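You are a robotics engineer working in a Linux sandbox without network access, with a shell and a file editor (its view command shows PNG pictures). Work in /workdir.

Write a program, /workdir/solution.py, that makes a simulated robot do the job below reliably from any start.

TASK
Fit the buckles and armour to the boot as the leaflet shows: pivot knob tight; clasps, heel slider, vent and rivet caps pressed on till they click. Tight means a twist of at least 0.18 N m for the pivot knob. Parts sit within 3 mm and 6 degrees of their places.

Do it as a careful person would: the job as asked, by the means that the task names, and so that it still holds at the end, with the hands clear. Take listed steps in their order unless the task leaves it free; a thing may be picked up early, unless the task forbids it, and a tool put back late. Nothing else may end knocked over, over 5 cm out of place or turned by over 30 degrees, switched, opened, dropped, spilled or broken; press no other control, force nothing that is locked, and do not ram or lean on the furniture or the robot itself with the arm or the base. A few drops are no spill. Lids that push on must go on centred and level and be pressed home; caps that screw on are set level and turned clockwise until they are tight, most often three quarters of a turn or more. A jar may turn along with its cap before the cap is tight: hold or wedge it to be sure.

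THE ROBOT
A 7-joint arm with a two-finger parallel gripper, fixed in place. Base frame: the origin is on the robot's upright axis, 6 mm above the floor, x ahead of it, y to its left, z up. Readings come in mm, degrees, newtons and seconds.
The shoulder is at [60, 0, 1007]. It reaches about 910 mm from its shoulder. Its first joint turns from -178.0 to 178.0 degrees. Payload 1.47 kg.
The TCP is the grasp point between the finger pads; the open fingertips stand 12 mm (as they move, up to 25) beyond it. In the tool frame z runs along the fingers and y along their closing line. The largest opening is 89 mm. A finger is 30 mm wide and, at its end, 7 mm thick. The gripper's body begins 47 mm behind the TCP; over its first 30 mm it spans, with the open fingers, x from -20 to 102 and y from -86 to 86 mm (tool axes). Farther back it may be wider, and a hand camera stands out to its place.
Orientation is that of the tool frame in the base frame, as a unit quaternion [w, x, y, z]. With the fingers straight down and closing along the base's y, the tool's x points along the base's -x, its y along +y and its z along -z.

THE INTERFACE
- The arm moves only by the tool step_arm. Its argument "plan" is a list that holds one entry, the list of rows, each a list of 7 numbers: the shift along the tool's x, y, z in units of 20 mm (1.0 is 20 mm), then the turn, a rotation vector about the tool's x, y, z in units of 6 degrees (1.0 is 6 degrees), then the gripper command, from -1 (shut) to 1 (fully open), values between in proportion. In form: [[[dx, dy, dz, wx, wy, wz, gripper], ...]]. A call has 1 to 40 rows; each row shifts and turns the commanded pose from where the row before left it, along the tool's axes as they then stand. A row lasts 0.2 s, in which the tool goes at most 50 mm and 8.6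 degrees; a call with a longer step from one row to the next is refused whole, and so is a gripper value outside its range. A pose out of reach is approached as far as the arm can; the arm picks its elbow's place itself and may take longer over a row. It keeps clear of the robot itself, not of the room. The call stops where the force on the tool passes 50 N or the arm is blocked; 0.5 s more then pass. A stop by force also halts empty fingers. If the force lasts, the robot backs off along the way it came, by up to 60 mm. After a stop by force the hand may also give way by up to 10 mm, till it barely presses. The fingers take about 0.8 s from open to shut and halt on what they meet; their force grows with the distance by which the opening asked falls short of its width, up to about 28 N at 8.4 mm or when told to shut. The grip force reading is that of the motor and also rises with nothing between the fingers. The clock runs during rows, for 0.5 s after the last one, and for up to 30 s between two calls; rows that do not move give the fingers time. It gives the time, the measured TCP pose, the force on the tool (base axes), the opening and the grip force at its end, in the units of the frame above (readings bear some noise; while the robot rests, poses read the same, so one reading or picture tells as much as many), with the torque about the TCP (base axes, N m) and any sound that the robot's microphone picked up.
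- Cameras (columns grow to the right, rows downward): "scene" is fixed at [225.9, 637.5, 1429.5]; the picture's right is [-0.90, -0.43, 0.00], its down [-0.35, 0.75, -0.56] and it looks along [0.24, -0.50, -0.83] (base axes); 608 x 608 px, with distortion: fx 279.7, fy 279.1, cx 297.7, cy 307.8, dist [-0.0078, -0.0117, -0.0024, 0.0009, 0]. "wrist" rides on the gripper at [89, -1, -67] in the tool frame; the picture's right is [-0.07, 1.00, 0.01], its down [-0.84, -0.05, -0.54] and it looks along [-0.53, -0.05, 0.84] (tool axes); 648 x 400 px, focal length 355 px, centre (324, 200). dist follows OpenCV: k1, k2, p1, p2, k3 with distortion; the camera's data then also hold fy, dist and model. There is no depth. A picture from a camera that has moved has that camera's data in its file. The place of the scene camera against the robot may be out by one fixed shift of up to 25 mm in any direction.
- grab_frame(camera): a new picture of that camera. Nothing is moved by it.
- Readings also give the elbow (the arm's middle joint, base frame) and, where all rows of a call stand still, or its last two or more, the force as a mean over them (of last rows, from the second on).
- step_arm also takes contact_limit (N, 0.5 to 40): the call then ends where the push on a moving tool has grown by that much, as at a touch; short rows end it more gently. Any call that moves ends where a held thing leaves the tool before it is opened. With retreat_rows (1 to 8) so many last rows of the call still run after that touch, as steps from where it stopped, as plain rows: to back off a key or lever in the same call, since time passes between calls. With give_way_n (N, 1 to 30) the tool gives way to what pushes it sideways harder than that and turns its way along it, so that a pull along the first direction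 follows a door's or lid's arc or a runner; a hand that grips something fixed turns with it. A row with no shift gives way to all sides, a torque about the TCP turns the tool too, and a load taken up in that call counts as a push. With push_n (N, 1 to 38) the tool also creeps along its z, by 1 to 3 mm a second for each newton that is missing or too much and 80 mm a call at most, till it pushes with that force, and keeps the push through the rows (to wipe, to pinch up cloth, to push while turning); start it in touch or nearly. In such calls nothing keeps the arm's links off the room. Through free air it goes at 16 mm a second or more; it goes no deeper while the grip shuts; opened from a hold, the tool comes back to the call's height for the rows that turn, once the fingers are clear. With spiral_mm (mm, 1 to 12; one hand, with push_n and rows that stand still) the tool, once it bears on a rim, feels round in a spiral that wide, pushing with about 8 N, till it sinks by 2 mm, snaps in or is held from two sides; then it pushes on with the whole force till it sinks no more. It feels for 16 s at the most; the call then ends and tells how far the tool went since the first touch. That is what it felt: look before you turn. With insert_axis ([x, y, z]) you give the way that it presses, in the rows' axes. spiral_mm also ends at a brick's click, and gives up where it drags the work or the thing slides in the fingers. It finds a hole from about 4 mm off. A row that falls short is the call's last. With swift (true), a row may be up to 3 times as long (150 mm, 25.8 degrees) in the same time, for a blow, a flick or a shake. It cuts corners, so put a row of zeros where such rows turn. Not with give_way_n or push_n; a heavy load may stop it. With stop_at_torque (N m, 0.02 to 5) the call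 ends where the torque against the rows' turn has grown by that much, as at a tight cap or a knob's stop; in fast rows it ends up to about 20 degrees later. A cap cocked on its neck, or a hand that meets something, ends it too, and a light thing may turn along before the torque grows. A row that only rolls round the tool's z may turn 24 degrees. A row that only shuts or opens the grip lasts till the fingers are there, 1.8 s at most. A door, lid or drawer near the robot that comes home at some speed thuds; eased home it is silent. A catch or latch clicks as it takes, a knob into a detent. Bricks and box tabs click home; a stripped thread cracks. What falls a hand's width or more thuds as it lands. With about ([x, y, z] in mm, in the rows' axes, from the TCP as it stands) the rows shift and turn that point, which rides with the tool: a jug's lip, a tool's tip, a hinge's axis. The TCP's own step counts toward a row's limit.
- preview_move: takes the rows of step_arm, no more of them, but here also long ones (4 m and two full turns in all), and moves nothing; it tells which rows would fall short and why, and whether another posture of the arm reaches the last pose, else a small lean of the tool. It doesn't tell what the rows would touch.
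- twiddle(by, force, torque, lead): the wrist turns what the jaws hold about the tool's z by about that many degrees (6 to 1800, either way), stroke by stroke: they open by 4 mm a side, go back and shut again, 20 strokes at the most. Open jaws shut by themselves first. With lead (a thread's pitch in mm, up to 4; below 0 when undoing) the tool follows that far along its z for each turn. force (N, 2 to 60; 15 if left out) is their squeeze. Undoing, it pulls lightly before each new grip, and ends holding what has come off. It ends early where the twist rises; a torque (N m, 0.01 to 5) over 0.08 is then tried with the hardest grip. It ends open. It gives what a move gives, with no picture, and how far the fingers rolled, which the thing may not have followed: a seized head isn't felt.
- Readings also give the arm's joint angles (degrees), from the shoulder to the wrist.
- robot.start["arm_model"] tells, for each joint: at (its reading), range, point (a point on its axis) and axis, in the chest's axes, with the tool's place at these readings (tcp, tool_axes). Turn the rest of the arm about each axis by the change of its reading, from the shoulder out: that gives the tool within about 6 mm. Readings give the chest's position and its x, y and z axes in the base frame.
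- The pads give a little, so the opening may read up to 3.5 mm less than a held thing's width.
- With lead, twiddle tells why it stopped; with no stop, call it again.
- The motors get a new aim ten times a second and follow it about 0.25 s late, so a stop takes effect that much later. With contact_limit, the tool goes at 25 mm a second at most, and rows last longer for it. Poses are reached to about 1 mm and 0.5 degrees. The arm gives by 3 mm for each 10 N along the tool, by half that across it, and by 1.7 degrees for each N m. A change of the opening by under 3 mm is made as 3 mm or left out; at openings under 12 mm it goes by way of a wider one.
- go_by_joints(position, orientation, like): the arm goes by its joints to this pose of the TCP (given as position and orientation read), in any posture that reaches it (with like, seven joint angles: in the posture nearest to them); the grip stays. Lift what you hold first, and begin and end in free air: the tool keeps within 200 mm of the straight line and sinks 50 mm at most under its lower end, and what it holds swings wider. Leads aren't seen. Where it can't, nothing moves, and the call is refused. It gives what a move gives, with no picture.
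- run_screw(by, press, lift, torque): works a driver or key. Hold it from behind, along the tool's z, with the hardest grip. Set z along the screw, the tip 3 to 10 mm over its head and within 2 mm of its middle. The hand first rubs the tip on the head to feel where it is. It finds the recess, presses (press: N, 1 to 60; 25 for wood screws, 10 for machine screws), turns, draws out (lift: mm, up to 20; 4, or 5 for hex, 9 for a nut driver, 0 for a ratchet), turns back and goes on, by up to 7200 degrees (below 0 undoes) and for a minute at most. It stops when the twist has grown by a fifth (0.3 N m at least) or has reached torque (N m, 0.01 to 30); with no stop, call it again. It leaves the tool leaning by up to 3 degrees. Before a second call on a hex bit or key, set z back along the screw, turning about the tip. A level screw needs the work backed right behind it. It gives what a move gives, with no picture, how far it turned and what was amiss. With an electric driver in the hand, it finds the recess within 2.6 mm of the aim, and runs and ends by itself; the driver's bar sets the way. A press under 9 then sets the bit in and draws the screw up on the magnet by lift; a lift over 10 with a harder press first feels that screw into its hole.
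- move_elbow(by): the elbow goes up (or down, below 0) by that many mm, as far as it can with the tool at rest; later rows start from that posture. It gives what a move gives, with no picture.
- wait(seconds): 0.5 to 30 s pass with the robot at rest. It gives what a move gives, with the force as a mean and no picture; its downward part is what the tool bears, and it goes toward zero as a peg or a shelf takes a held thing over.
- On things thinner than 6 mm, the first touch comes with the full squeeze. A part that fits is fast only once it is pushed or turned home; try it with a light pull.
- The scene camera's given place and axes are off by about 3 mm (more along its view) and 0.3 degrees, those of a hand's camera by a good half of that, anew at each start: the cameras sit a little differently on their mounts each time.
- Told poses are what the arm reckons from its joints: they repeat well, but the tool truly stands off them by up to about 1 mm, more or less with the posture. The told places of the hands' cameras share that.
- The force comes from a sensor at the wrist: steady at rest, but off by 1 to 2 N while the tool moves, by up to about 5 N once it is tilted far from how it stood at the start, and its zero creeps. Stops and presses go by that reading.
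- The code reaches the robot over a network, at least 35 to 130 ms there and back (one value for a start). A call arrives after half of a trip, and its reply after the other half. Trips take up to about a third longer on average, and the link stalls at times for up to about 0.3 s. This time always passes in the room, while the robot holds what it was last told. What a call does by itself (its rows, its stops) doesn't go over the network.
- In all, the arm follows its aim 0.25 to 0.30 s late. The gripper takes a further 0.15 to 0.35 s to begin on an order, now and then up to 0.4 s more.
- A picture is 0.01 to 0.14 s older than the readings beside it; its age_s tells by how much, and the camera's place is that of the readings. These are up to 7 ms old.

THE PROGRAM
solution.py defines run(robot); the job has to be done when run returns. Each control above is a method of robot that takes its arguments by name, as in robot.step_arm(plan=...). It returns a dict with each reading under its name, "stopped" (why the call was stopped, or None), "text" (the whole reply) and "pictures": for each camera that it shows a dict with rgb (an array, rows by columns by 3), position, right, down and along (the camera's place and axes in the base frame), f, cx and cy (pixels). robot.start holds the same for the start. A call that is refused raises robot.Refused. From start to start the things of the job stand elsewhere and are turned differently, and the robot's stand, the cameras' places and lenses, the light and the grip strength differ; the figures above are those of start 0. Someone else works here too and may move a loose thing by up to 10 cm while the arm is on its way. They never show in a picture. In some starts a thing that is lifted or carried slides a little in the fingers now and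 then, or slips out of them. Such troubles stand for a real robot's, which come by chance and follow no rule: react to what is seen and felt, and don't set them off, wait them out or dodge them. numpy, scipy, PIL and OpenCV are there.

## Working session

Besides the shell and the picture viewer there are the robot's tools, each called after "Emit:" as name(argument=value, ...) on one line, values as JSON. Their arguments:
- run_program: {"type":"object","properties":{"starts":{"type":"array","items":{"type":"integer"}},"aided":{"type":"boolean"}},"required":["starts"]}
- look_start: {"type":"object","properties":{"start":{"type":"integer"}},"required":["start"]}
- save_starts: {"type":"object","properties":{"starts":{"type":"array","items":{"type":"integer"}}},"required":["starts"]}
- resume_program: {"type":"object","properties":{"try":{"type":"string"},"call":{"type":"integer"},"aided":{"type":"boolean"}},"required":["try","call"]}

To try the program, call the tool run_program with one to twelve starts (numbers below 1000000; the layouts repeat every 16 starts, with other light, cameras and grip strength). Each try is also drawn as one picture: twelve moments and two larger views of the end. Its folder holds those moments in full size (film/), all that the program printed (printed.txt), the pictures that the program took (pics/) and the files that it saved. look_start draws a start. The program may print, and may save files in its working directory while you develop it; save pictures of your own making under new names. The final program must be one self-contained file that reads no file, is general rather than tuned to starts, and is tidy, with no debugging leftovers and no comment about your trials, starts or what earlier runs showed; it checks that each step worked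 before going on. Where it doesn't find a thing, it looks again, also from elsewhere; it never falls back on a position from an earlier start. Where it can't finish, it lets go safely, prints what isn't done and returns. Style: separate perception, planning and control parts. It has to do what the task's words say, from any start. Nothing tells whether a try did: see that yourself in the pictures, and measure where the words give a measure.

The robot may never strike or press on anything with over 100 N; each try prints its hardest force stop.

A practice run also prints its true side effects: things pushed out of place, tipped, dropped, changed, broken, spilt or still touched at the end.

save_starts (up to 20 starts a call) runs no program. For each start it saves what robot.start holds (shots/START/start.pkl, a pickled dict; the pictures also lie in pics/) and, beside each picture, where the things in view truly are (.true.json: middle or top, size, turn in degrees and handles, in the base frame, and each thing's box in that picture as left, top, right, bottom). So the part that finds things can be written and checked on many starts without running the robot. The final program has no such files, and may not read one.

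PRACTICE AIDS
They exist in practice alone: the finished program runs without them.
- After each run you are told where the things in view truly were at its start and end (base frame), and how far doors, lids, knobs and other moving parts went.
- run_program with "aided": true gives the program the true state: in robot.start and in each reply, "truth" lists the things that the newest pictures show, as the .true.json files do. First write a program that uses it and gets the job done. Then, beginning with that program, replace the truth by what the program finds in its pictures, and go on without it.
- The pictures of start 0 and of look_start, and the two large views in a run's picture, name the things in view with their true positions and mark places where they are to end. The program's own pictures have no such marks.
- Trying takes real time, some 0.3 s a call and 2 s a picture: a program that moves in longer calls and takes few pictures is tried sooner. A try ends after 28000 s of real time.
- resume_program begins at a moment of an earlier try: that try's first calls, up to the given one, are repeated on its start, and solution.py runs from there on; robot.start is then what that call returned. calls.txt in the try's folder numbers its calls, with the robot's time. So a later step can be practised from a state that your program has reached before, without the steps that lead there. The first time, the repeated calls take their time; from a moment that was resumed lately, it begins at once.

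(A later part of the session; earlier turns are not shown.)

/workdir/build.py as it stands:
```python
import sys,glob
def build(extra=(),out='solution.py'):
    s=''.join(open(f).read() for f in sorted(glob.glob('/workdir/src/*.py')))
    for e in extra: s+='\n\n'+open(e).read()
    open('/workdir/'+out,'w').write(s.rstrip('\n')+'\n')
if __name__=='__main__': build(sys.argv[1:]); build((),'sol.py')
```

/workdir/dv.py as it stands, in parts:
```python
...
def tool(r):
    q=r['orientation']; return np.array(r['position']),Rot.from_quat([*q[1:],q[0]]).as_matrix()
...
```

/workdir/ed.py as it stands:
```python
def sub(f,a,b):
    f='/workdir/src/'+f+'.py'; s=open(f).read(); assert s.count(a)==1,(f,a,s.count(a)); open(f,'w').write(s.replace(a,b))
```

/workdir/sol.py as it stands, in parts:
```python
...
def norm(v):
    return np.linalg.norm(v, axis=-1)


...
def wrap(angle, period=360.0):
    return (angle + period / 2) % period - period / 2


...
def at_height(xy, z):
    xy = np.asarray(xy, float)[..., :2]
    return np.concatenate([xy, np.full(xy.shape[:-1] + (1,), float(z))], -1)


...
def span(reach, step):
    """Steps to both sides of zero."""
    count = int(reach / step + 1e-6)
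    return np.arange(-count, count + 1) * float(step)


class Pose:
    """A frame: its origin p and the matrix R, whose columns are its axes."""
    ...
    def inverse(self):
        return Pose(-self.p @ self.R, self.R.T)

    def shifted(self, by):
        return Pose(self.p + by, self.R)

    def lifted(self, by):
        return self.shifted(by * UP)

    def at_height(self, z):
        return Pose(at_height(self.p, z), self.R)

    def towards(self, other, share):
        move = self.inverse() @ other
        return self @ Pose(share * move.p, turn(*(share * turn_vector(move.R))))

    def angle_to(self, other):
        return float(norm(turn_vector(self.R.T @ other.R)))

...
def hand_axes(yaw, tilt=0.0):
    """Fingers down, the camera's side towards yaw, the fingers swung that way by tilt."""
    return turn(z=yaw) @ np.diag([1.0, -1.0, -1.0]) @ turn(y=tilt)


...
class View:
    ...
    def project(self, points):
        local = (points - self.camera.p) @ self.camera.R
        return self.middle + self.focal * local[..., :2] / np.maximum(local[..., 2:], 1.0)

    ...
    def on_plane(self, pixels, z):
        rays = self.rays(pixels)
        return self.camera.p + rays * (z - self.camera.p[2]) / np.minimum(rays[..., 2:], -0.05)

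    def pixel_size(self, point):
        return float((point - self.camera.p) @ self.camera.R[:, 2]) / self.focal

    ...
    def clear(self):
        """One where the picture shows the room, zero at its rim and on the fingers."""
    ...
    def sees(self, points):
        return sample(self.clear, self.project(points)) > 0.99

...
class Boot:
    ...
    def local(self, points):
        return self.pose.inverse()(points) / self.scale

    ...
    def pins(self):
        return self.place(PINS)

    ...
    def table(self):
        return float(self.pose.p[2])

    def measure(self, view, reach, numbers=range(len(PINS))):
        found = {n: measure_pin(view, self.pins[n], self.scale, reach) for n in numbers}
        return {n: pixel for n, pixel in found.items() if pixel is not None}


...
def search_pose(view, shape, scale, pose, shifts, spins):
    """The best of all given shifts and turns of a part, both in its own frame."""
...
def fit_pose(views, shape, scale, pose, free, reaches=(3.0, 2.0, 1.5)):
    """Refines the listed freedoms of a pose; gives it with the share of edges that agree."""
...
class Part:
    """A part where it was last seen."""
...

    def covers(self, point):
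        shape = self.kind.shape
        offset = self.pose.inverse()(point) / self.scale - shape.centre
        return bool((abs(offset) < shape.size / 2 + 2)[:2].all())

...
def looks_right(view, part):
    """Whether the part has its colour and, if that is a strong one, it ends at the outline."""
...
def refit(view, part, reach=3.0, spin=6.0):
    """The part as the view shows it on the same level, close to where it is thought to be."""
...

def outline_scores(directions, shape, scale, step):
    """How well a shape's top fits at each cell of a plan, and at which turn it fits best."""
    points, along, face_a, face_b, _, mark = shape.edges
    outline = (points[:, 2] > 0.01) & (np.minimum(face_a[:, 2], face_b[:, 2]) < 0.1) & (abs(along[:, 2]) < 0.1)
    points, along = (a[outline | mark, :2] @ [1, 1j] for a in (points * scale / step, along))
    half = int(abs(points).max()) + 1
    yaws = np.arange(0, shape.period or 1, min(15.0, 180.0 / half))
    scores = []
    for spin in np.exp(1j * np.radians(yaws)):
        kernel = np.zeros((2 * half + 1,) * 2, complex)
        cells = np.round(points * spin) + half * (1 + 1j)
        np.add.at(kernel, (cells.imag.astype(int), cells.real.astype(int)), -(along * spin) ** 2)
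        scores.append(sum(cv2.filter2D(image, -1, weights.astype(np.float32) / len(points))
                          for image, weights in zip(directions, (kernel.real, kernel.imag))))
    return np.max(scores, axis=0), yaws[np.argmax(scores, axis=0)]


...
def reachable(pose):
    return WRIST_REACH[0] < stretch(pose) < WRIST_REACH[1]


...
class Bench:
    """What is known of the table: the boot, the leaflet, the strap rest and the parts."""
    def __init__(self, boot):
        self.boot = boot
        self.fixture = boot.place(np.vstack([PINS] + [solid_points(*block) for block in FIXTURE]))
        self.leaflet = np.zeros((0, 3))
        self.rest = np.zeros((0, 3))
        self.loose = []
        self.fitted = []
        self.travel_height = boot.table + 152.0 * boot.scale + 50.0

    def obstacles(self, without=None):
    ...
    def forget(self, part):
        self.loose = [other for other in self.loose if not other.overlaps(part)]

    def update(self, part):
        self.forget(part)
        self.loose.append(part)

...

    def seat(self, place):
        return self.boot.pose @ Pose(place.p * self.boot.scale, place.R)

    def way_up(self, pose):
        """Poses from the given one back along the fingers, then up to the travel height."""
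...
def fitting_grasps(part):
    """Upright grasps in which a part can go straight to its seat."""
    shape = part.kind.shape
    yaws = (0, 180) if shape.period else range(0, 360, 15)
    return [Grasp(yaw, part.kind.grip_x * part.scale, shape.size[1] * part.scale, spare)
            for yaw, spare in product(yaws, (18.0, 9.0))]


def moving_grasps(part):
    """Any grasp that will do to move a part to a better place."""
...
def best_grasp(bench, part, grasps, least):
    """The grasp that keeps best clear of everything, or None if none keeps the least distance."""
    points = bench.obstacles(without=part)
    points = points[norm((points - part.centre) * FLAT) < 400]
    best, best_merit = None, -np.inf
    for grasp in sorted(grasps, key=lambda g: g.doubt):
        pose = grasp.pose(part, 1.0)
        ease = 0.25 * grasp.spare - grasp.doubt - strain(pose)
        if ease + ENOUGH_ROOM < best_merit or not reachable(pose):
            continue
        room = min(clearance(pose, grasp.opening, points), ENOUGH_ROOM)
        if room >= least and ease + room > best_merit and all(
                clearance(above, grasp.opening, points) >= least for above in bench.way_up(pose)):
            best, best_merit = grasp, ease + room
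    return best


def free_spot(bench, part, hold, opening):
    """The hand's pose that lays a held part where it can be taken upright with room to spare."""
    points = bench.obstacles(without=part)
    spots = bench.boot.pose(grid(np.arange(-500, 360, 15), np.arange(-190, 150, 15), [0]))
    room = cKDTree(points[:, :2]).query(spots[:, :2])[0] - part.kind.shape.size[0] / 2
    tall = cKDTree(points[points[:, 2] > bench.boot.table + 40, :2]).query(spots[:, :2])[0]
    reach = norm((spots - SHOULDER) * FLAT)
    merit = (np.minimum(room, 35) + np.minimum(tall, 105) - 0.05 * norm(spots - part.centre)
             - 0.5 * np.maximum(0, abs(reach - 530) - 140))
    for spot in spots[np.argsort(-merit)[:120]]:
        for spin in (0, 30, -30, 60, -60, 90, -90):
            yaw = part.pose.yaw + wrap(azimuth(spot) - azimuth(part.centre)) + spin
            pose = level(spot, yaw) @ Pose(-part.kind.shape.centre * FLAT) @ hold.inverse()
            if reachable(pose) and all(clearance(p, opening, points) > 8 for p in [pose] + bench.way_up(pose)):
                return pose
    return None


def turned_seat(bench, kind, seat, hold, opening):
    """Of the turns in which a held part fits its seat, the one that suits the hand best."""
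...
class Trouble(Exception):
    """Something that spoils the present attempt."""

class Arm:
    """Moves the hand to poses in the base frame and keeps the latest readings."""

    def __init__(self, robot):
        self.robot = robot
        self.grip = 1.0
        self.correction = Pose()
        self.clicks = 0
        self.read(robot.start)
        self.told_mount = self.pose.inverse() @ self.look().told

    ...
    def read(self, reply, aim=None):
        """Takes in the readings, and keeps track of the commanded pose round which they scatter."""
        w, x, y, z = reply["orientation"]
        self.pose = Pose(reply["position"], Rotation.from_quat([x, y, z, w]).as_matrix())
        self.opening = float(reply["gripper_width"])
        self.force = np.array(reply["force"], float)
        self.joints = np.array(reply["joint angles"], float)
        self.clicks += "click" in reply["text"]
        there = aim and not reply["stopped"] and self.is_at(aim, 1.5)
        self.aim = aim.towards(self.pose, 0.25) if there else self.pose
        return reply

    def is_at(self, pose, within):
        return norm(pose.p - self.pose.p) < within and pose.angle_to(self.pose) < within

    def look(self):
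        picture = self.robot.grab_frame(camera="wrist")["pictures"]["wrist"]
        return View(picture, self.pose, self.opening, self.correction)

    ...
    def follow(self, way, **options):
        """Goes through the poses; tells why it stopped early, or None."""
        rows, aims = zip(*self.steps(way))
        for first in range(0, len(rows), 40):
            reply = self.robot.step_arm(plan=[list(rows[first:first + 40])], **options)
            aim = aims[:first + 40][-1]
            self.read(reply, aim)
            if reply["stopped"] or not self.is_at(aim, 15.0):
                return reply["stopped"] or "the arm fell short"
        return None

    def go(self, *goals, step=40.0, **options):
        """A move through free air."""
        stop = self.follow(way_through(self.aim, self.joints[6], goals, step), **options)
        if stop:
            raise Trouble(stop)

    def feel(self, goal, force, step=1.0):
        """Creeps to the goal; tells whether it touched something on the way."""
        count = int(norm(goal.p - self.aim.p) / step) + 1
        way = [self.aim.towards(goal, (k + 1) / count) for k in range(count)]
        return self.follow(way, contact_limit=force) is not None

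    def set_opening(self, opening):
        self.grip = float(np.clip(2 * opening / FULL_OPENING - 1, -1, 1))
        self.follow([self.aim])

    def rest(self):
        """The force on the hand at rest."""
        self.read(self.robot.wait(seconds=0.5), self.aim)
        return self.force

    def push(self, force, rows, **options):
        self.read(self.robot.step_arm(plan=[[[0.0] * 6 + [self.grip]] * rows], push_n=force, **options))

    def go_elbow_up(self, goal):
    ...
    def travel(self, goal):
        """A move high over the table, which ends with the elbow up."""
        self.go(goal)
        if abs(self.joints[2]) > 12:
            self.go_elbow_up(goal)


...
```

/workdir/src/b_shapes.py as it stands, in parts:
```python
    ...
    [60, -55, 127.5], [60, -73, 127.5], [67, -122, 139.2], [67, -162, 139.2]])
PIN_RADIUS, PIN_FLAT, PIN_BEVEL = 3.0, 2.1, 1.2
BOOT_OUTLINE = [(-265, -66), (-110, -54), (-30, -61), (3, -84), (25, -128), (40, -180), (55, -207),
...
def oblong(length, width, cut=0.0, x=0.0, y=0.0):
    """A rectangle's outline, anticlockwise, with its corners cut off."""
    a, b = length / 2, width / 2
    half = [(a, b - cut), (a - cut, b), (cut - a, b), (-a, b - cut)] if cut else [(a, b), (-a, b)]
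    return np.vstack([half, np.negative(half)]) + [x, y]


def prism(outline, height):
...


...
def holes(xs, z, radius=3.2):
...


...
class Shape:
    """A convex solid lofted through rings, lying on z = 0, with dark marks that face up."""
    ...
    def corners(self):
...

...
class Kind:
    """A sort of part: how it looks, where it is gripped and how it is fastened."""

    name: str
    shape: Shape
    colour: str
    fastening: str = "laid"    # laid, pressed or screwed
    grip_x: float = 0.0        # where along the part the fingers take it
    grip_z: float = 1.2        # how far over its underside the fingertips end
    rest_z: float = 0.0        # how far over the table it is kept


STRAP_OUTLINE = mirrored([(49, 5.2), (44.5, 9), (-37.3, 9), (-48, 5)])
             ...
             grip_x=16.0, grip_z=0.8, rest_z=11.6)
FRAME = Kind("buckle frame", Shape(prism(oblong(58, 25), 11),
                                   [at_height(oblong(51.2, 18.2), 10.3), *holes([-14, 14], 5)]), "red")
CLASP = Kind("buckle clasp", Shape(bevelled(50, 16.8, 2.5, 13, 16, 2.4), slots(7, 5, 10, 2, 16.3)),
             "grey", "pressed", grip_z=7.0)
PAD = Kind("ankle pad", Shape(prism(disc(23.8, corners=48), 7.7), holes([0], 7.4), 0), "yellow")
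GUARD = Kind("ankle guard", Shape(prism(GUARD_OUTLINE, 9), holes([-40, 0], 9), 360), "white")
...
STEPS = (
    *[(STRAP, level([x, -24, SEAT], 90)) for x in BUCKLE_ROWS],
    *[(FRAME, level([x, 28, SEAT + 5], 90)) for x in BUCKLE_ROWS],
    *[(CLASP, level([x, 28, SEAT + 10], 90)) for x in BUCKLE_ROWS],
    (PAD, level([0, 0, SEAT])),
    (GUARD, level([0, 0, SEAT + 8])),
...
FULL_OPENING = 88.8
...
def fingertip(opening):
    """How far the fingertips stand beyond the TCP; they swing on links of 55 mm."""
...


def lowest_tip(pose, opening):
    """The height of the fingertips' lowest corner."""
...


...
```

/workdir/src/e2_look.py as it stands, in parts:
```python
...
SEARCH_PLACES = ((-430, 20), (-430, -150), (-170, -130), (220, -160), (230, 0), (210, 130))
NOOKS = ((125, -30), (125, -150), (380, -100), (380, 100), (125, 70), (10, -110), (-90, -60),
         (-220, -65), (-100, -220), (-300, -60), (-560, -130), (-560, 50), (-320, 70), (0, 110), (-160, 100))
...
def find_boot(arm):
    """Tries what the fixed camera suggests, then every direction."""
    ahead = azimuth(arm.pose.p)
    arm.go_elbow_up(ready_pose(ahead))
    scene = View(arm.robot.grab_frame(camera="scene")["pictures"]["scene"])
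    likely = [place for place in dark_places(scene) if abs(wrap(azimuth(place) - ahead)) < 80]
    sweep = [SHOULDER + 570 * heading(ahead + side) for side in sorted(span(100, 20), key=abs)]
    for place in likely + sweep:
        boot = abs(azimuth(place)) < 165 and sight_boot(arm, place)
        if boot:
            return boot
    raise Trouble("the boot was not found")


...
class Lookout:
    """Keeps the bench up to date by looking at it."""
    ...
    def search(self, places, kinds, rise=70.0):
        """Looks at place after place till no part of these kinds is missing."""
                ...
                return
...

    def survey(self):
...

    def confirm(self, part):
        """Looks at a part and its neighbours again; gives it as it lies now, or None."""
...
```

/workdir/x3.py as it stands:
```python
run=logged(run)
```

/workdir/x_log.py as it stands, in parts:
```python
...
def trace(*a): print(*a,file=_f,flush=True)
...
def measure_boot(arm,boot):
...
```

```bash
cd /workdir && python3 - <<'E'
from ed import sub
sub('b_shapes','''FRAME = Kind("buckle frame", Shape(prism(oblong(58, 25), 11),
                                   [at_height(oblong(51.2, 18.2), 10.3), *holes([-14, 14], 5)]), "red")''','''FRAME = Kind("buckle frame", Shape(prism(oblong(57.8, 24.9), 11), holes([-14, 14], 5, 3.0)), "red")''')
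sub('b_shapes','''holes([0], 7.4), 0), "yellow")''','''holes([0], 7.4), 0), "yellow",
           grip_z=0.5, soft=True)''')
sub('b_shapes','''it is kept
''','''it is kept
    soft: bool = False         # it buckles in a hard grip
''')
sub('c3_parts','''    def covers(self, point):''','''    def moved(self, by):
        return replace(self, pose=by @ self.pose)

    def covers(self, point):''')
sub('c3_parts','''def outline_scores(''','''def refit_held(view, held):
    """A part that is squared up between the fingers, where the view shows it along them."""
    view, shape = view.halved, held.kind.shape
    along = span(4.2, 0.6)[:, None] * held.pose.R[0]
    pose = search_pose(view, shape, held.scale, view.tool @ held.pose, along, [(0, 0, 0)])
    pose, score = fit_pose([view], shape, held.scale, pose, [0])
    return replace(held, pose=view.tool.inverse() @ pose, score=score)


def hides(view, part, point, margin=0.0):
    """Whether a point shows within a part's outline, or nearer to it than the margin."""
    outline = cv2.convexHull(view.project(part.corners).astype(np.float32))
    return cv2.pointPolygonTest(outline, tuple(view.project(point)), True) > -margin / view.pixel_size(point)


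def outline_scores(''')
sub('d_plan','''        self.fitted = []
''','''        self.fitted = []
        self.failed_grips = []
''')
sub('d_plan','''    def seat(self, place):''','''    def bare_pins(self):
        return [n for n, pin in enumerate(self.boot.pins) if not any(part.covers(pin) for part in self.fitted)]

    def has_failed(self, pose):
        return any(norm(pose.p - grip.p) < 5 and pose.angle_to(grip) < 10 for grip in self.failed_grips)

    def seat(self, place):''')
sub('d_plan','''best_merit or not reachable(pose):''','''best_merit or not reachable(pose) or bench.has_failed(pose):''')
sub('d_plan','''def free_spot(bench, part, hold, opening):''','''def squared_up(held):
    """A part in an upright grasp, as the flat pads have turned and centred it."""
    yaw = 0 if held.pose.R[0, 0] > 0 or not held.kind.shape.period else 180
    return replace(held, pose=Pose(held.pose.p * [1, 0, 1], hand_axes(yaw).T))


def free_spot(bench, part, hold, opening):''')
sub('e1_arm','''class Arm:''','''class Slipped(Trouble):
    """The held part has left the fingers."""


class Arm:''')
sub('e1_arm','''        self.clicks = 0
''','''        self.clicked = False
''')
sub('e1_arm','''        self.force = np.array(reply["force"], float)
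''','''        self.squeeze = float(reply["finger_force"])
''')
sub('e1_arm','''        self.clicks += "click" in reply["text"]
''','''        self.clicked |= any(sound in str(reply.get("heard")) for sound in ("snap", "click"))
''')
sub('e1_arm','''else self.pose
        return reply
''','''else self.pose
        if "left the tool" in str(reply["stopped"]):
            raise Slipped("it slipped out of the fingers")
        return reply["stopped"]
''')
sub('e1_arm','''            self.read(reply, aim)
            if reply["stopped"] or not''','''            if self.read(reply, aim) or not''')
sub('e1_arm','''    def rest(self):
        """The force on the hand at rest."""
        self.read(self.robot.wait(seconds=0.5), self.aim)
        return self.force

    def push(self, force, rows, **options):
        self.read(self.robot.step_arm(plan=[[[0.0] * 6 + [self.grip]] * rows], push_n=force, **options))
''','''    def push(self, force, rows=3, **options):
        self.read(self.robot.step_arm(plan=[[[0.0] * 6 + [self.grip]] * rows], push_n=force, **options))

    def twist(self, angle, torque):
        """Screws in what is between the fingers; gives the angle turned and whether it is tight."""
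        reply = self.robot.twiddle(by=angle, force=20, torque=torque, lead=KNOB_LEAD)
        return float(reply["fingers rolled"]), "torque asked" in str(self.read(reply))
''')
sub('b_shapes','''PIN_RADIUS, PIN_FLAT''','''KNOB_LEAD = 1.0
PIN_RADIUS, PIN_FLAT''')
E
cat > src/e3_job.py <<'E'
# ======================================================================================
# Control: fetching parts
# ======================================================================================

SOFT_SQUEEZE = 1.8    # by this much the opening falls short of a soft part's width


class Picker:
    """Takes parts off the table and lays them back."""

    def __init__(self, arm, bench, lookout):
        self.arm, self.bench, self.lookout = arm, bench, lookout
        self.held = None    # the part in the hand, in the tool frame

    def rise(self):
        self.arm.go(*self.bench.way_up(self.arm.aim))

    def approach(self, part, grasp):
        """Brings the open hand close to a part; gives the part as it shows from there."""
        way = self.bench.way_up(grasp.pose(part, 1.0))
        self.arm.set_opening(grasp.opening)
        self.arm.travel(way[-1])
        self.arm.go(*way[:0:-1])
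        view = self.arm.look()
        seen = refit(view, part)
        trace('near', seen.score, looks_right(view, seen), seen.pose.p - part.pose.p, view.sees(part.corners).mean())
        if seen.score < 0.3:
            raise Trouble("it is no longer where it was")
        return seen

    def grip(self, part, grasp):
        """Feels for the surface beside the part, and shuts the fingers just over it."""
        arm, tips = self.arm, part.kind.grip_z * part.scale
        arm.go(grasp.pose(part, 1.0) @ Pose([0, 0, -25]))
        arm.go(grasp.pose(part, 3.0), step=4.0, contact_limit=4.0)
        touched = arm.feel(arm.aim.lifted(part.pose.p[2] - 4 - lowest_tip(arm.aim, arm.opening)), 2.5)
        surface = lowest_tip(arm.pose, arm.opening) - part.pose.p[2] if touched else 0.0
        trace('touch', touched, surface)
        if surface > 3.5:
            raise Trouble("the fingers met something")
        arm.go(grasp.pose(part, surface + tips))
        arm.set_opening(grasp.width - SOFT_SQUEEZE if part.kind.soft else 0.0)
        trace('grip', arm.opening - grasp.width, arm.squeeze)
        if arm.opening < 0.6 * grasp.width or arm.squeeze < 2.0:
            arm.set_opening(grasp.opening)
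            raise Trouble("the fingers missed it")

    def take(self, part, grasp):
        self.bench.failed_grips.append(grasp.pose(part, 1.0))
        part = self.approach(part, grasp)
        self.grip(part, grasp)
        self.bench.failed_grips.pop()
        self.bench.forget(part)
        self.held = part.moved(self.arm.pose.inverse())
        self.rise()

    def let_go(self):
        self.held = None
        self.arm.set_opening(self.arm.opening + 8.0)

    def put_down(self):
        """Lays the held part on a free place of the table."""
        arm, held = self.arm, self.held
        spot = free_spot(self.bench, held.moved(arm.pose), held.pose, arm.opening + 8.0)
        if spot is None:
            raise Trouble("there is no room to lay it down")
        way = self.bench.way_up(spot)
        arm.travel(way[-1])
        arm.go(*way[::-1])
        arm.feel(spot.lifted(4), 3.0, step=3.0) or arm.feel(spot.lifted(-3), 3.0)
        self.bench.update(replace(held.moved(arm.pose), score=1.0))
        self.let_go()
        self.rise()

    def fetch(self, kind):
        """Ends with a part of this kind upright in the hand, moving it first if need be."""
        for _ in range(4):
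            part = self.lookout.locate(kind)
            grasp = best_grasp(self.bench, part, fitting_grasps(part), 4.0)
            if grasp:
                self.take(part, grasp)
                if abs(self.arm.opening - grasp.width) < 1.5:
                    self.held = squared_up(self.held)
                    return
            else:
                grasp = best_grasp(self.bench, part, moving_grasps(part), 2.0)
                trace('move', grasp)
                if grasp is None:
                    self.bench.failed_grips.clear()
                    raise Trouble("the hand can't get at it")
                self.take(part, grasp)
            self.put_down()
        raise Trouble("it could not be taken upright")


# ======================================================================================
# Control: fitting parts
# ======================================================================================

HOME = 2.0           # a part that stops nearer than this over its seat is on its pins
PRESS = 38.0
KNOB_TORQUE = 0.26   # N m; tight is 0.18


class Fitter:
    """Brings the held part to its seat, fastens it and checks it."""

    def __init__(self, arm, bench, picker):
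        self.arm, self.bench, self.picker = arm, bench, picker
        self.drifts = []    # places on the boot, each with how far off the arm's readings were there

    def drift(self, view, seat):
        """By how much the bare pins near a seat show off their places."""
        boot, held = self.bench.boot, self.picker.held.moved(view.tool)
        bare = [n for n in self.bench.bare_pins() if not hides(view, held, boot.pins[n], 6.0)]
        offsets = [view.on_plane(pixel, boot.pins[n, 2]) - boot.pins[n]
                   for n, pixel in boot.measure(view, 2.0, bare).items()]
        trace('pins', [(o @ view.tool.R)[:2].round(1).tolist() for o in offsets])
        offsets = [offset for offset in offsets if norm(offset) < 1.8]
        if offsets:
            self.drifts.insert(0, (seat.p, np.median(offsets, axis=0)))
        return min(self.drifts, key=lambda d: norm(d[0] - seat.p), default=(None, np.zeros(3)))[1]

    def line_up(self, seat):
        """Looks at the held part and the pins; gives the hand's pose with the part at home."""
        arm, held = self.arm, self.picker.held
        hover = (seat @ held.pose.inverse()) @ Pose([-25, 0, -42])
        arm.travel(hover.at_height(max(hover.p[2], self.bench.travel_height)))
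        arm.go(hover)
        view = arm.look()
        seen = refit_held(view, held)
        trace('hover', seen.score, held.pose.p, seen.pose.p[0] - held.pose.p[0], truth_of(held.moved(view.tool), view.tool))
        if seen.score < 0.3 or norm(seen.pose.p - held.pose.p) > 1.8:
            raise Trouble("it has slid in the fingers")
        self.picker.held = held = replace(held, pose=held.pose.towards(seen.pose, 0.4))
        return (seat @ held.pose.inverse()).shifted(self.drift(view, seat))

    def gap(self, goal):
        trace('gap', goal.inverse()(self.arm.pose.p))
        return self.arm.pose.p[2] - goal.p[2]

    def lower(self, goal, force):
        self.arm.go(goal.lifted(42), goal.lifted(31))
        self.arm.feel(goal.lifted(-4), force)

    def lay(self, goal):
        """Lowers a part over its pins, feeling round for them if it stops on their heads."""
        self.lower(goal, 3.0 if self.picker.held.kind.soft else 6.0)
        for _ in range(2):
            if self.gap(goal) > HOME:
                self.arm.push(10, spiral_mm=3)
        if self.gap(goal) > HOME:
            raise Trouble("it does not go over its pins")
        self.picker.let_go()

    def press(self, goal):
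        """Presses a part till it clicks: in the grip, then with the shut fingertips."""
        arm, held = self.arm, self.picker.held
        arm.clicked = False
        self.lower(goal, 6.0)
        self.gap(goal)
        if not arm.clicked:
            arm.push(PRESS, spiral_mm=3)
        if self.gap(goal) > HOME and not arm.clicked:
            raise Trouble("it does not go over its pins")
        self.picker.let_go()
        if not arm.clicked:
            top = held.moved(goal).corners[:, 2].max()
            above = goal.at_height(top + fingertip(0.0) + 10)
            arm.go(above)
            arm.set_opening(0.0)
            arm.feel(above.lifted(-12), 4.0)
            arm.push(PRESS, rows=8)
        if not arm.clicked:
            raise Trouble("it did not click")

    def screw(self, goal):
        """Sets the knob on its stud and turns it till it is tight."""
        self.lower(goal, 6.0)
        gap = self.gap(goal)
        self.picker.held = None
        for _ in range(8):
            angle, tight = self.arm.twist(720, KNOB_TORQUE)
            gap -= KNOB_LEAD * angle / 360
            trace('screw', angle, tight, gap)
            if tight:
                return
            self.arm.go(Pose(goal.lifted(max(gap - 1.0, 0.0)).p, self.arm.aim.R), contact_limit=8.0)
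        raise Trouble("it did not come tight")

    def check(self, part):
        """Looks whether the part lies on its seat."""
        self.arm.go(self.arm.aim.lifted(50))
        view = self.arm.look()
        seen = refit(view.halved, part, reach=2.0, spin=4.0)
        trace('check', seen.score, (seen.pose.p - part.pose.p) @ view.tool.R, wrap(seen.pose.yaw - part.pose.yaw), truth_of(part, view.tool))

    def fit(self, kind, place):
        self.picker.fetch(kind)
        seat = turned_seat(self.bench, kind, self.bench.seat(place), self.picker.held.pose, self.arm.opening + 8)
        goal = self.line_up(seat)
        {"laid": self.lay, "pressed": self.press, "screwed": self.screw}[kind.fastening](goal)
        part = Part(kind, seat, self.bench.boot.scale)
        self.check(part)
        self.bench.fitted.append(part)
        self.picker.rise()


def run(robot):
    arm = Arm(robot)
    bench = Bench(measure_boot(arm, find_boot(arm)))
    lookout = Lookout(arm, bench)
    picker = Picker(arm, bench, lookout)
    fitter = Fitter(arm, bench, picker)
    lookout.survey()
    for kind, place in STEPS:
        trace('=====', kind.name)
        for _ in range(4):
            try:
                picker.rise()
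                if picker.held:
                    picker.put_down()
                fitter.fit(kind, place)
                break
            except Trouble as why:
                print(kind.name, why)
                trace('TROUBLE', why)
                if isinstance(why, Slipped):
                    picker.held = None
                    arm.set_opening(FULL_OPENING)
                    picker.rise()
                    lookout.search([bench.boot.local(arm.pose.p)[:2]], [kind])
                    trace('fell', [(t['centre'], t['tilt'], bench.boot.local(t['centre'])) for t in TRUTH['now'] if t['name'] == kind.name])
                if 'not found' in str(why):
                    break
    picker.rise()
E
cat >> src/e2_look.py <<'E'
E
python3 - <<'E'
import sys; sys.path.insert(0,'/workdir')
from ed import sub
sub('e2_look','''        return max(found, key=lambda p: p.score, default=None)
''','''        return max(found, key=lambda p: p.score, default=None)

    def locate(self, kind):
        """A loose part of this kind, just seen."""
        for _ in range(6):
            if not self.bench.known(kind):
                self.search(SEARCH_PLACES + NOOKS, [kind])
            known = self.bench.known(kind)
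            if not known:
                break
            part = self.confirm(known[0])
            if part:
                return part
        raise Trouble("it was not found")
''')
E
cat >> x_log.py <<'E'
def truth_of(part,tool):
    c=[t for t in TRUTH['now'] if t['name']==part.kind.name and norm(t['centre']-part.centre)<22]
    return 'T %s tilt %s'%(((c[0]['centre']-part.centre)@tool.R).round(1),c[0]['tilt']) if c else 'T none'
E
python3 build.py x_log.py x3.py && python3 -c "import solution"
```

```text
(no output)
```

Emit:
run_program(starts=[16,2,3,4], aided=true)

```text
start 16: the program ran to its end; ended at 1116 s after 663 calls; force stops 0; side effects: none; picture: runs/018_start16/film.png
truly, at the start (base frame, mm): ratchet strap middle [82.0, 511.0, 748.0], turned -14.0 degrees; buckle frame middle [691.0, -10.0, 740.0], turned -32.0 degrees; ratchet strap middle [132.0, 499.0, 748.0], turned -14.0 degrees; buckle frame middle [238.0, 607.0, 740.0], turned -50.0 degrees; ratchet strap middle [181.0, 486.0, 748.0], turned -14.0 degrees; buckle frame middle [278.0, 544.0, 740.0], turned -45.0 degrees; ankle pad middle [602.0, 40.0, 738.0], turned -40.0 degrees; ankle guard middle [628.0, 128.0, 739.0], turned -54.0 degrees; toe slider middle [165.0, 642.0, 740.0], turned -23.0 degrees; buckle clasp middle [199.0, 412.0, 742.0], turned -47.0 degrees; buckle clasp middle [294.0, 412.0, 742.0], turned -20.0 degrees; buckle clasp middle [707.0, 139.0, 742.0], turned -55.0 degrees; pivot knob middle [591.0, -80.0, 741.0], turned -60.0 degrees; heel slider middle [742.0, 314.0, 741.0], turned -71.0 degrees; air vent middle [378.0, 228.0, 740.0], turned -76.0 degrees; rivet cap middle [572.0, -5.0, 740.0], turned -45.0 degrees
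truly, at the end (base frame, mm): ratchet strap middle [409.0, 405.0, 855.0], turned -46.0 degrees; buckle frame middle [410.0, 476.0, 863.0], turned -46.0 degrees; ratchet strap middle [303.0, 297.0, 737.0], turned 20.0 degrees; buckle frame middle [445.0, 439.0, 863.0], turned 134.0 degrees; ratchet strap middle [374.0, 442.0, 855.0], turned -47.0 degrees; buckle frame middle [481.0, 402.0, 863.0], turned -46.0 degrees; ankle pad middle [537.0, 304.0, 857.0], turned -73.0 degrees; ankle guard middle [526.0, 315.0, 865.0], turned -48.0 degrees; toe slider middle [482.0, 163.0, 858.0], turned -47.0 degrees; buckle clasp middle [410.0, 476.0, 871.0], turned -46.0 degrees; buckle clasp middle [446.0, 439.0, 871.0], turned -46.0 degrees; buckle clasp middle [481.0, 402.0, 871.0], turned -46.0 degrees; pivot knob middle [521.0, 301.0, 876.0], turned 178.0 degrees; heel slider middle [602.0, 278.0, 860.0], turned -46.0 degrees; air vent middle [532.0, 220.0, 859.0], turned 134.0 degrees; rivet cap middle [468.0, 149.0, 869.0], turned -31.0 degrees
ratchet strap it has slid in the fingers
ratchet strap it is no longer where it was
ratchet strap it is no longer where it was
ratchet strap it is no longer where it was
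pivot knob stopped in row 1: the force on the tool changed by as much as was asked; the commanded pose now lies on the row's line, as far along as the tool got
pivot knob it was not found
toe slider it slipped out of the fingers

start 2: the program ran to its end; ended at 1265 s after 673 calls; force stops 0; side effects: boot rivet1 is still touched; picture: runs/018_start2/film.png
truly, at the start (base frame, mm): ratchet strap middle [166.0, 543.0, 749.0], turned -59.0 degrees; buckle frame middle [678.0, 135.0, 740.0], turned -81.0 degrees; ratchet strap middle [190.0, 503.0, 749.0], turned -59.0 degrees; buckle frame middle [237.0, 613.0, 740.0], turned -30.0 degrees; ratchet strap middle [214.0, 463.0, 749.0], turned -59.0 degrees; buckle frame middle [280.0, 568.0, 740.0], turned -68.0 degrees; ankle pad middle [560.0, 60.0, 739.0], turned -37.0 degrees; ankle guard middle [665.0, 4.0, 739.0], turned 20.0 degrees; toe slider middle [745.0, -62.0, 740.0], turned -35.0 degrees; buckle clasp middle [385.0, 342.0, 742.0], turned -45.0 degrees; buckle clasp middle [313.0, 380.0, 742.0], turned -67.0 degrees; buckle clasp middle [442.0, 311.0, 742.0], turned -61.0 degrees; pivot knob middle [558.0, -62.0, 741.0], turned -36.0 degrees; heel slider middle [372.0, 666.0, 741.0], turned -40.0 degrees; air vent middle [621.0, 87.0, 741.0], turned -1.0 degrees; rivet cap middle [611.0, -111.0, 740.0], turned -13.0 degrees
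truly, at the end (base frame, mm): ratchet strap middle [404.0, 431.0, 853.0], turned -51.0 degrees; buckle frame middle [473.0, 424.0, 861.0], turned -50.0 degrees; ratchet strap middle [436.0, 393.0, 853.0], turned -50.0 degrees; buckle frame middle [506.0, 386.0, 861.0], turned -50.0 degrees; ratchet strap middle [295.0, 239.0, 737.0], turned 5.0 degrees; buckle frame middle [441.0, 463.0, 861.0], turned -50.0 degrees; ankle guard middle [544.0, 298.0, 863.0], turned -50.0 degrees; toe slider middle [492.0, 153.0, 856.0], turned -50.0 degrees; buckle clasp middle [474.0, 424.0, 868.0], turned 130.0 degrees; buckle clasp middle [441.0, 463.0, 868.0], turned 130.0 degrees; buckle clasp middle [506.0, 386.0, 868.0], turned 130.0 degrees; heel slider middle [616.0, 258.0, 857.0], turned -50.0 degrees; air vent middle [544.0, 205.0, 857.0], turned 130.0 degrees; rivet cap middle [477.0, 141.0, 867.0], turned 28.0 degrees; rivet cap middle [483.0, 155.0, 908.0], turned -24.0 degrees
ratchet strap it has slid in the fingers
ratchet strap it is no longer where it was
ratchet strap it is no longer where it was
ratchet strap it is no longer where it was
ratchet strap it is no longer where it was
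ratchet strap the fingers missed it
rivet cap it has slid in the fingers
rivet cap it has slid in the fingers
rivet cap it has slid in the fingers
rivet cap it has slid in the fingers

start 3: the program ran to its end; ended at 1346 s after 744 calls; force stops 0; side effects: none; picture: runs/018_start3/film.png
truly, at the start (base frame, mm): ratchet strap middle [76.0, 552.0, 763.0], turned -34.0 degrees; buckle frame middle [112.0, 637.0, 753.0], turned -87.0 degrees; ratchet strap middle [115.0, 525.0, 763.0], turned -34.0 degrees; buckle frame middle [224.0, 619.0, 753.0], turned -46.0 degrees; ratchet strap middle [155.0, 499.0, 763.0], turned -34.0 degrees; buckle frame middle [267.0, 553.0, 753.0], turned -40.0 degrees; ankle pad middle [576.0, 94.0, 752.0], turned -71.0 degrees; ankle guard middle [674.0, 124.0, 752.0], turned 7.0 degrees; toe slider middle [765.0, 45.0, 753.0], turned -40.0 degrees; buckle clasp middle [268.0, 422.0, 756.0], turned -36.0 degrees; buckle clasp middle [359.0, 397.0, 756.0], turned -56.0 degrees; buckle clasp middle [319.0, 254.0, 756.0], turned -26.0 degrees; pivot knob middle [679.0, 27.0, 755.0], turned -37.0 degrees; heel slider middle [696.0, 222.0, 755.0], turned -46.0 degrees; air vent middle [834.0, 201.0, 754.0], turned -28.0 degrees; rivet cap middle [663.0, -55.0, 754.0], turned -75.0 degrees
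truly, at the end (base frame, mm): ratchet strap middle [420.0, 416.0, 870.0], turned -44.0 degrees; buckle frame middle [455.0, 452.0, 878.0], turned 136.0 degrees; ratchet strap middle [383.0, 452.0, 870.0], turned -44.0 degrees; buckle frame middle [418.0, 488.0, 878.0], turned -44.0 degrees; ratchet strap middle [457.0, 380.0, 870.0], turned -45.0 degrees; buckle frame middle [492.0, 415.0, 878.0], turned -45.0 degrees; ankle pad middle [552.0, 319.0, 871.0], turned -104.0 degrees; ankle guard middle [541.0, 330.0, 880.0], turned -45.0 degrees; toe slider middle [501.0, 175.0, 873.0], turned -44.0 degrees; buckle clasp middle [418.0, 488.0, 885.0], turned 136.0 degrees; buckle clasp middle [492.0, 416.0, 885.0], turned 135.0 degrees; buckle clasp middle [455.0, 452.0, 885.0], turned -44.0 degrees; pivot knob middle [551.0, 320.0, 891.0], turned 70.0 degrees; heel slider middle [617.0, 295.0, 874.0], turned -44.0 degrees; air vent middle [549.0, 234.0, 874.0], turned -44.0 degrees; rivet cap middle [514.0, 189.0, 884.0], turned -45.0 degrees
buckle frame it slipped out of the fingers
buckle frame it slipped out of the fingers
buckle frame it is no longer where it was
buckle clasp it has slid in the fingers
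buckle clasp it has slid in the fingers
ankle pad the fingers missed it
air vent the arm fell short
air vent it was not found

start 4: the program ran to its end; ended at 1162 s after 615 calls; force stops 0; side effects: none; picture: runs/018_start4/film.png
truly, at the start (base frame, mm): ratchet strap middle [419.0, 332.0, 762.0], turned -107.0 degrees; buckle frame middle [728.0, -284.0, 752.0], turned -71.0 degrees; ratchet strap middle [404.0, 281.0, 762.0], turned -107.0 degrees; buckle frame middle [531.0, 329.0, 752.0], turned -81.0 degrees; ratchet strap middle [389.0, 230.0, 762.0], turned -107.0 degrees; buckle frame middle [541.0, 265.0, 752.0], turned -53.0 degrees; ankle pad middle [484.0, -312.0, 751.0], turned -110.0 degrees; ankle guard middle [560.0, -364.0, 751.0], turned -87.0 degrees; toe slider middle [507.0, -512.0, 752.0], turned -89.0 degrees; buckle clasp middle [451.0, 391.0, 755.0], turned -64.0 degrees; buckle clasp middle [517.0, -17.0, 755.0], turned -46.0 degrees; buckle clasp middle [454.0, -405.0, 755.0], turned 160.0 degrees; pivot knob middle [489.0, -89.0, 754.0], turned -117.0 degrees; heel slider middle [390.0, 144.0, 754.0], turned -57.0 degrees; air vent middle [728.0, -382.0, 753.0], turned -42.0 degrees; rivet cap middle [513.0, -550.0, 753.0], turned -49.0 degrees
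truly, at the end (base frame, mm): ratchet strap middle [569.0, 33.0, 870.0], turned -87.0 degrees; ratchet strap middle [572.0, -19.0, 870.0], turned -87.0 degrees; ratchet strap middle [566.0, 85.0, 870.0], turned -87.0 degrees; ankle pad middle [601.0, -129.0, 872.0], turned -126.0 degrees; ankle guard middle [601.0, -114.0, 880.0], turned -87.0 degrees; toe slider middle [464.0, -202.0, 873.0], turned -87.0 degrees; buckle clasp middle [517.0, -17.0, 755.0], turned -46.0 degrees; heel slider middle [634.0, -192.0, 875.0], turned -87.0 degrees; air vent middle [541.0, -191.0, 874.0], turned -87.0 degrees; rivet cap middle [445.0, -203.0, 885.0], turned -29.0 degrees; rivet cap middle [484.0, -201.0, 884.0], turned -64.0 degrees
buckle frame it slipped out of the fingers
buckle clasp it was not found
```

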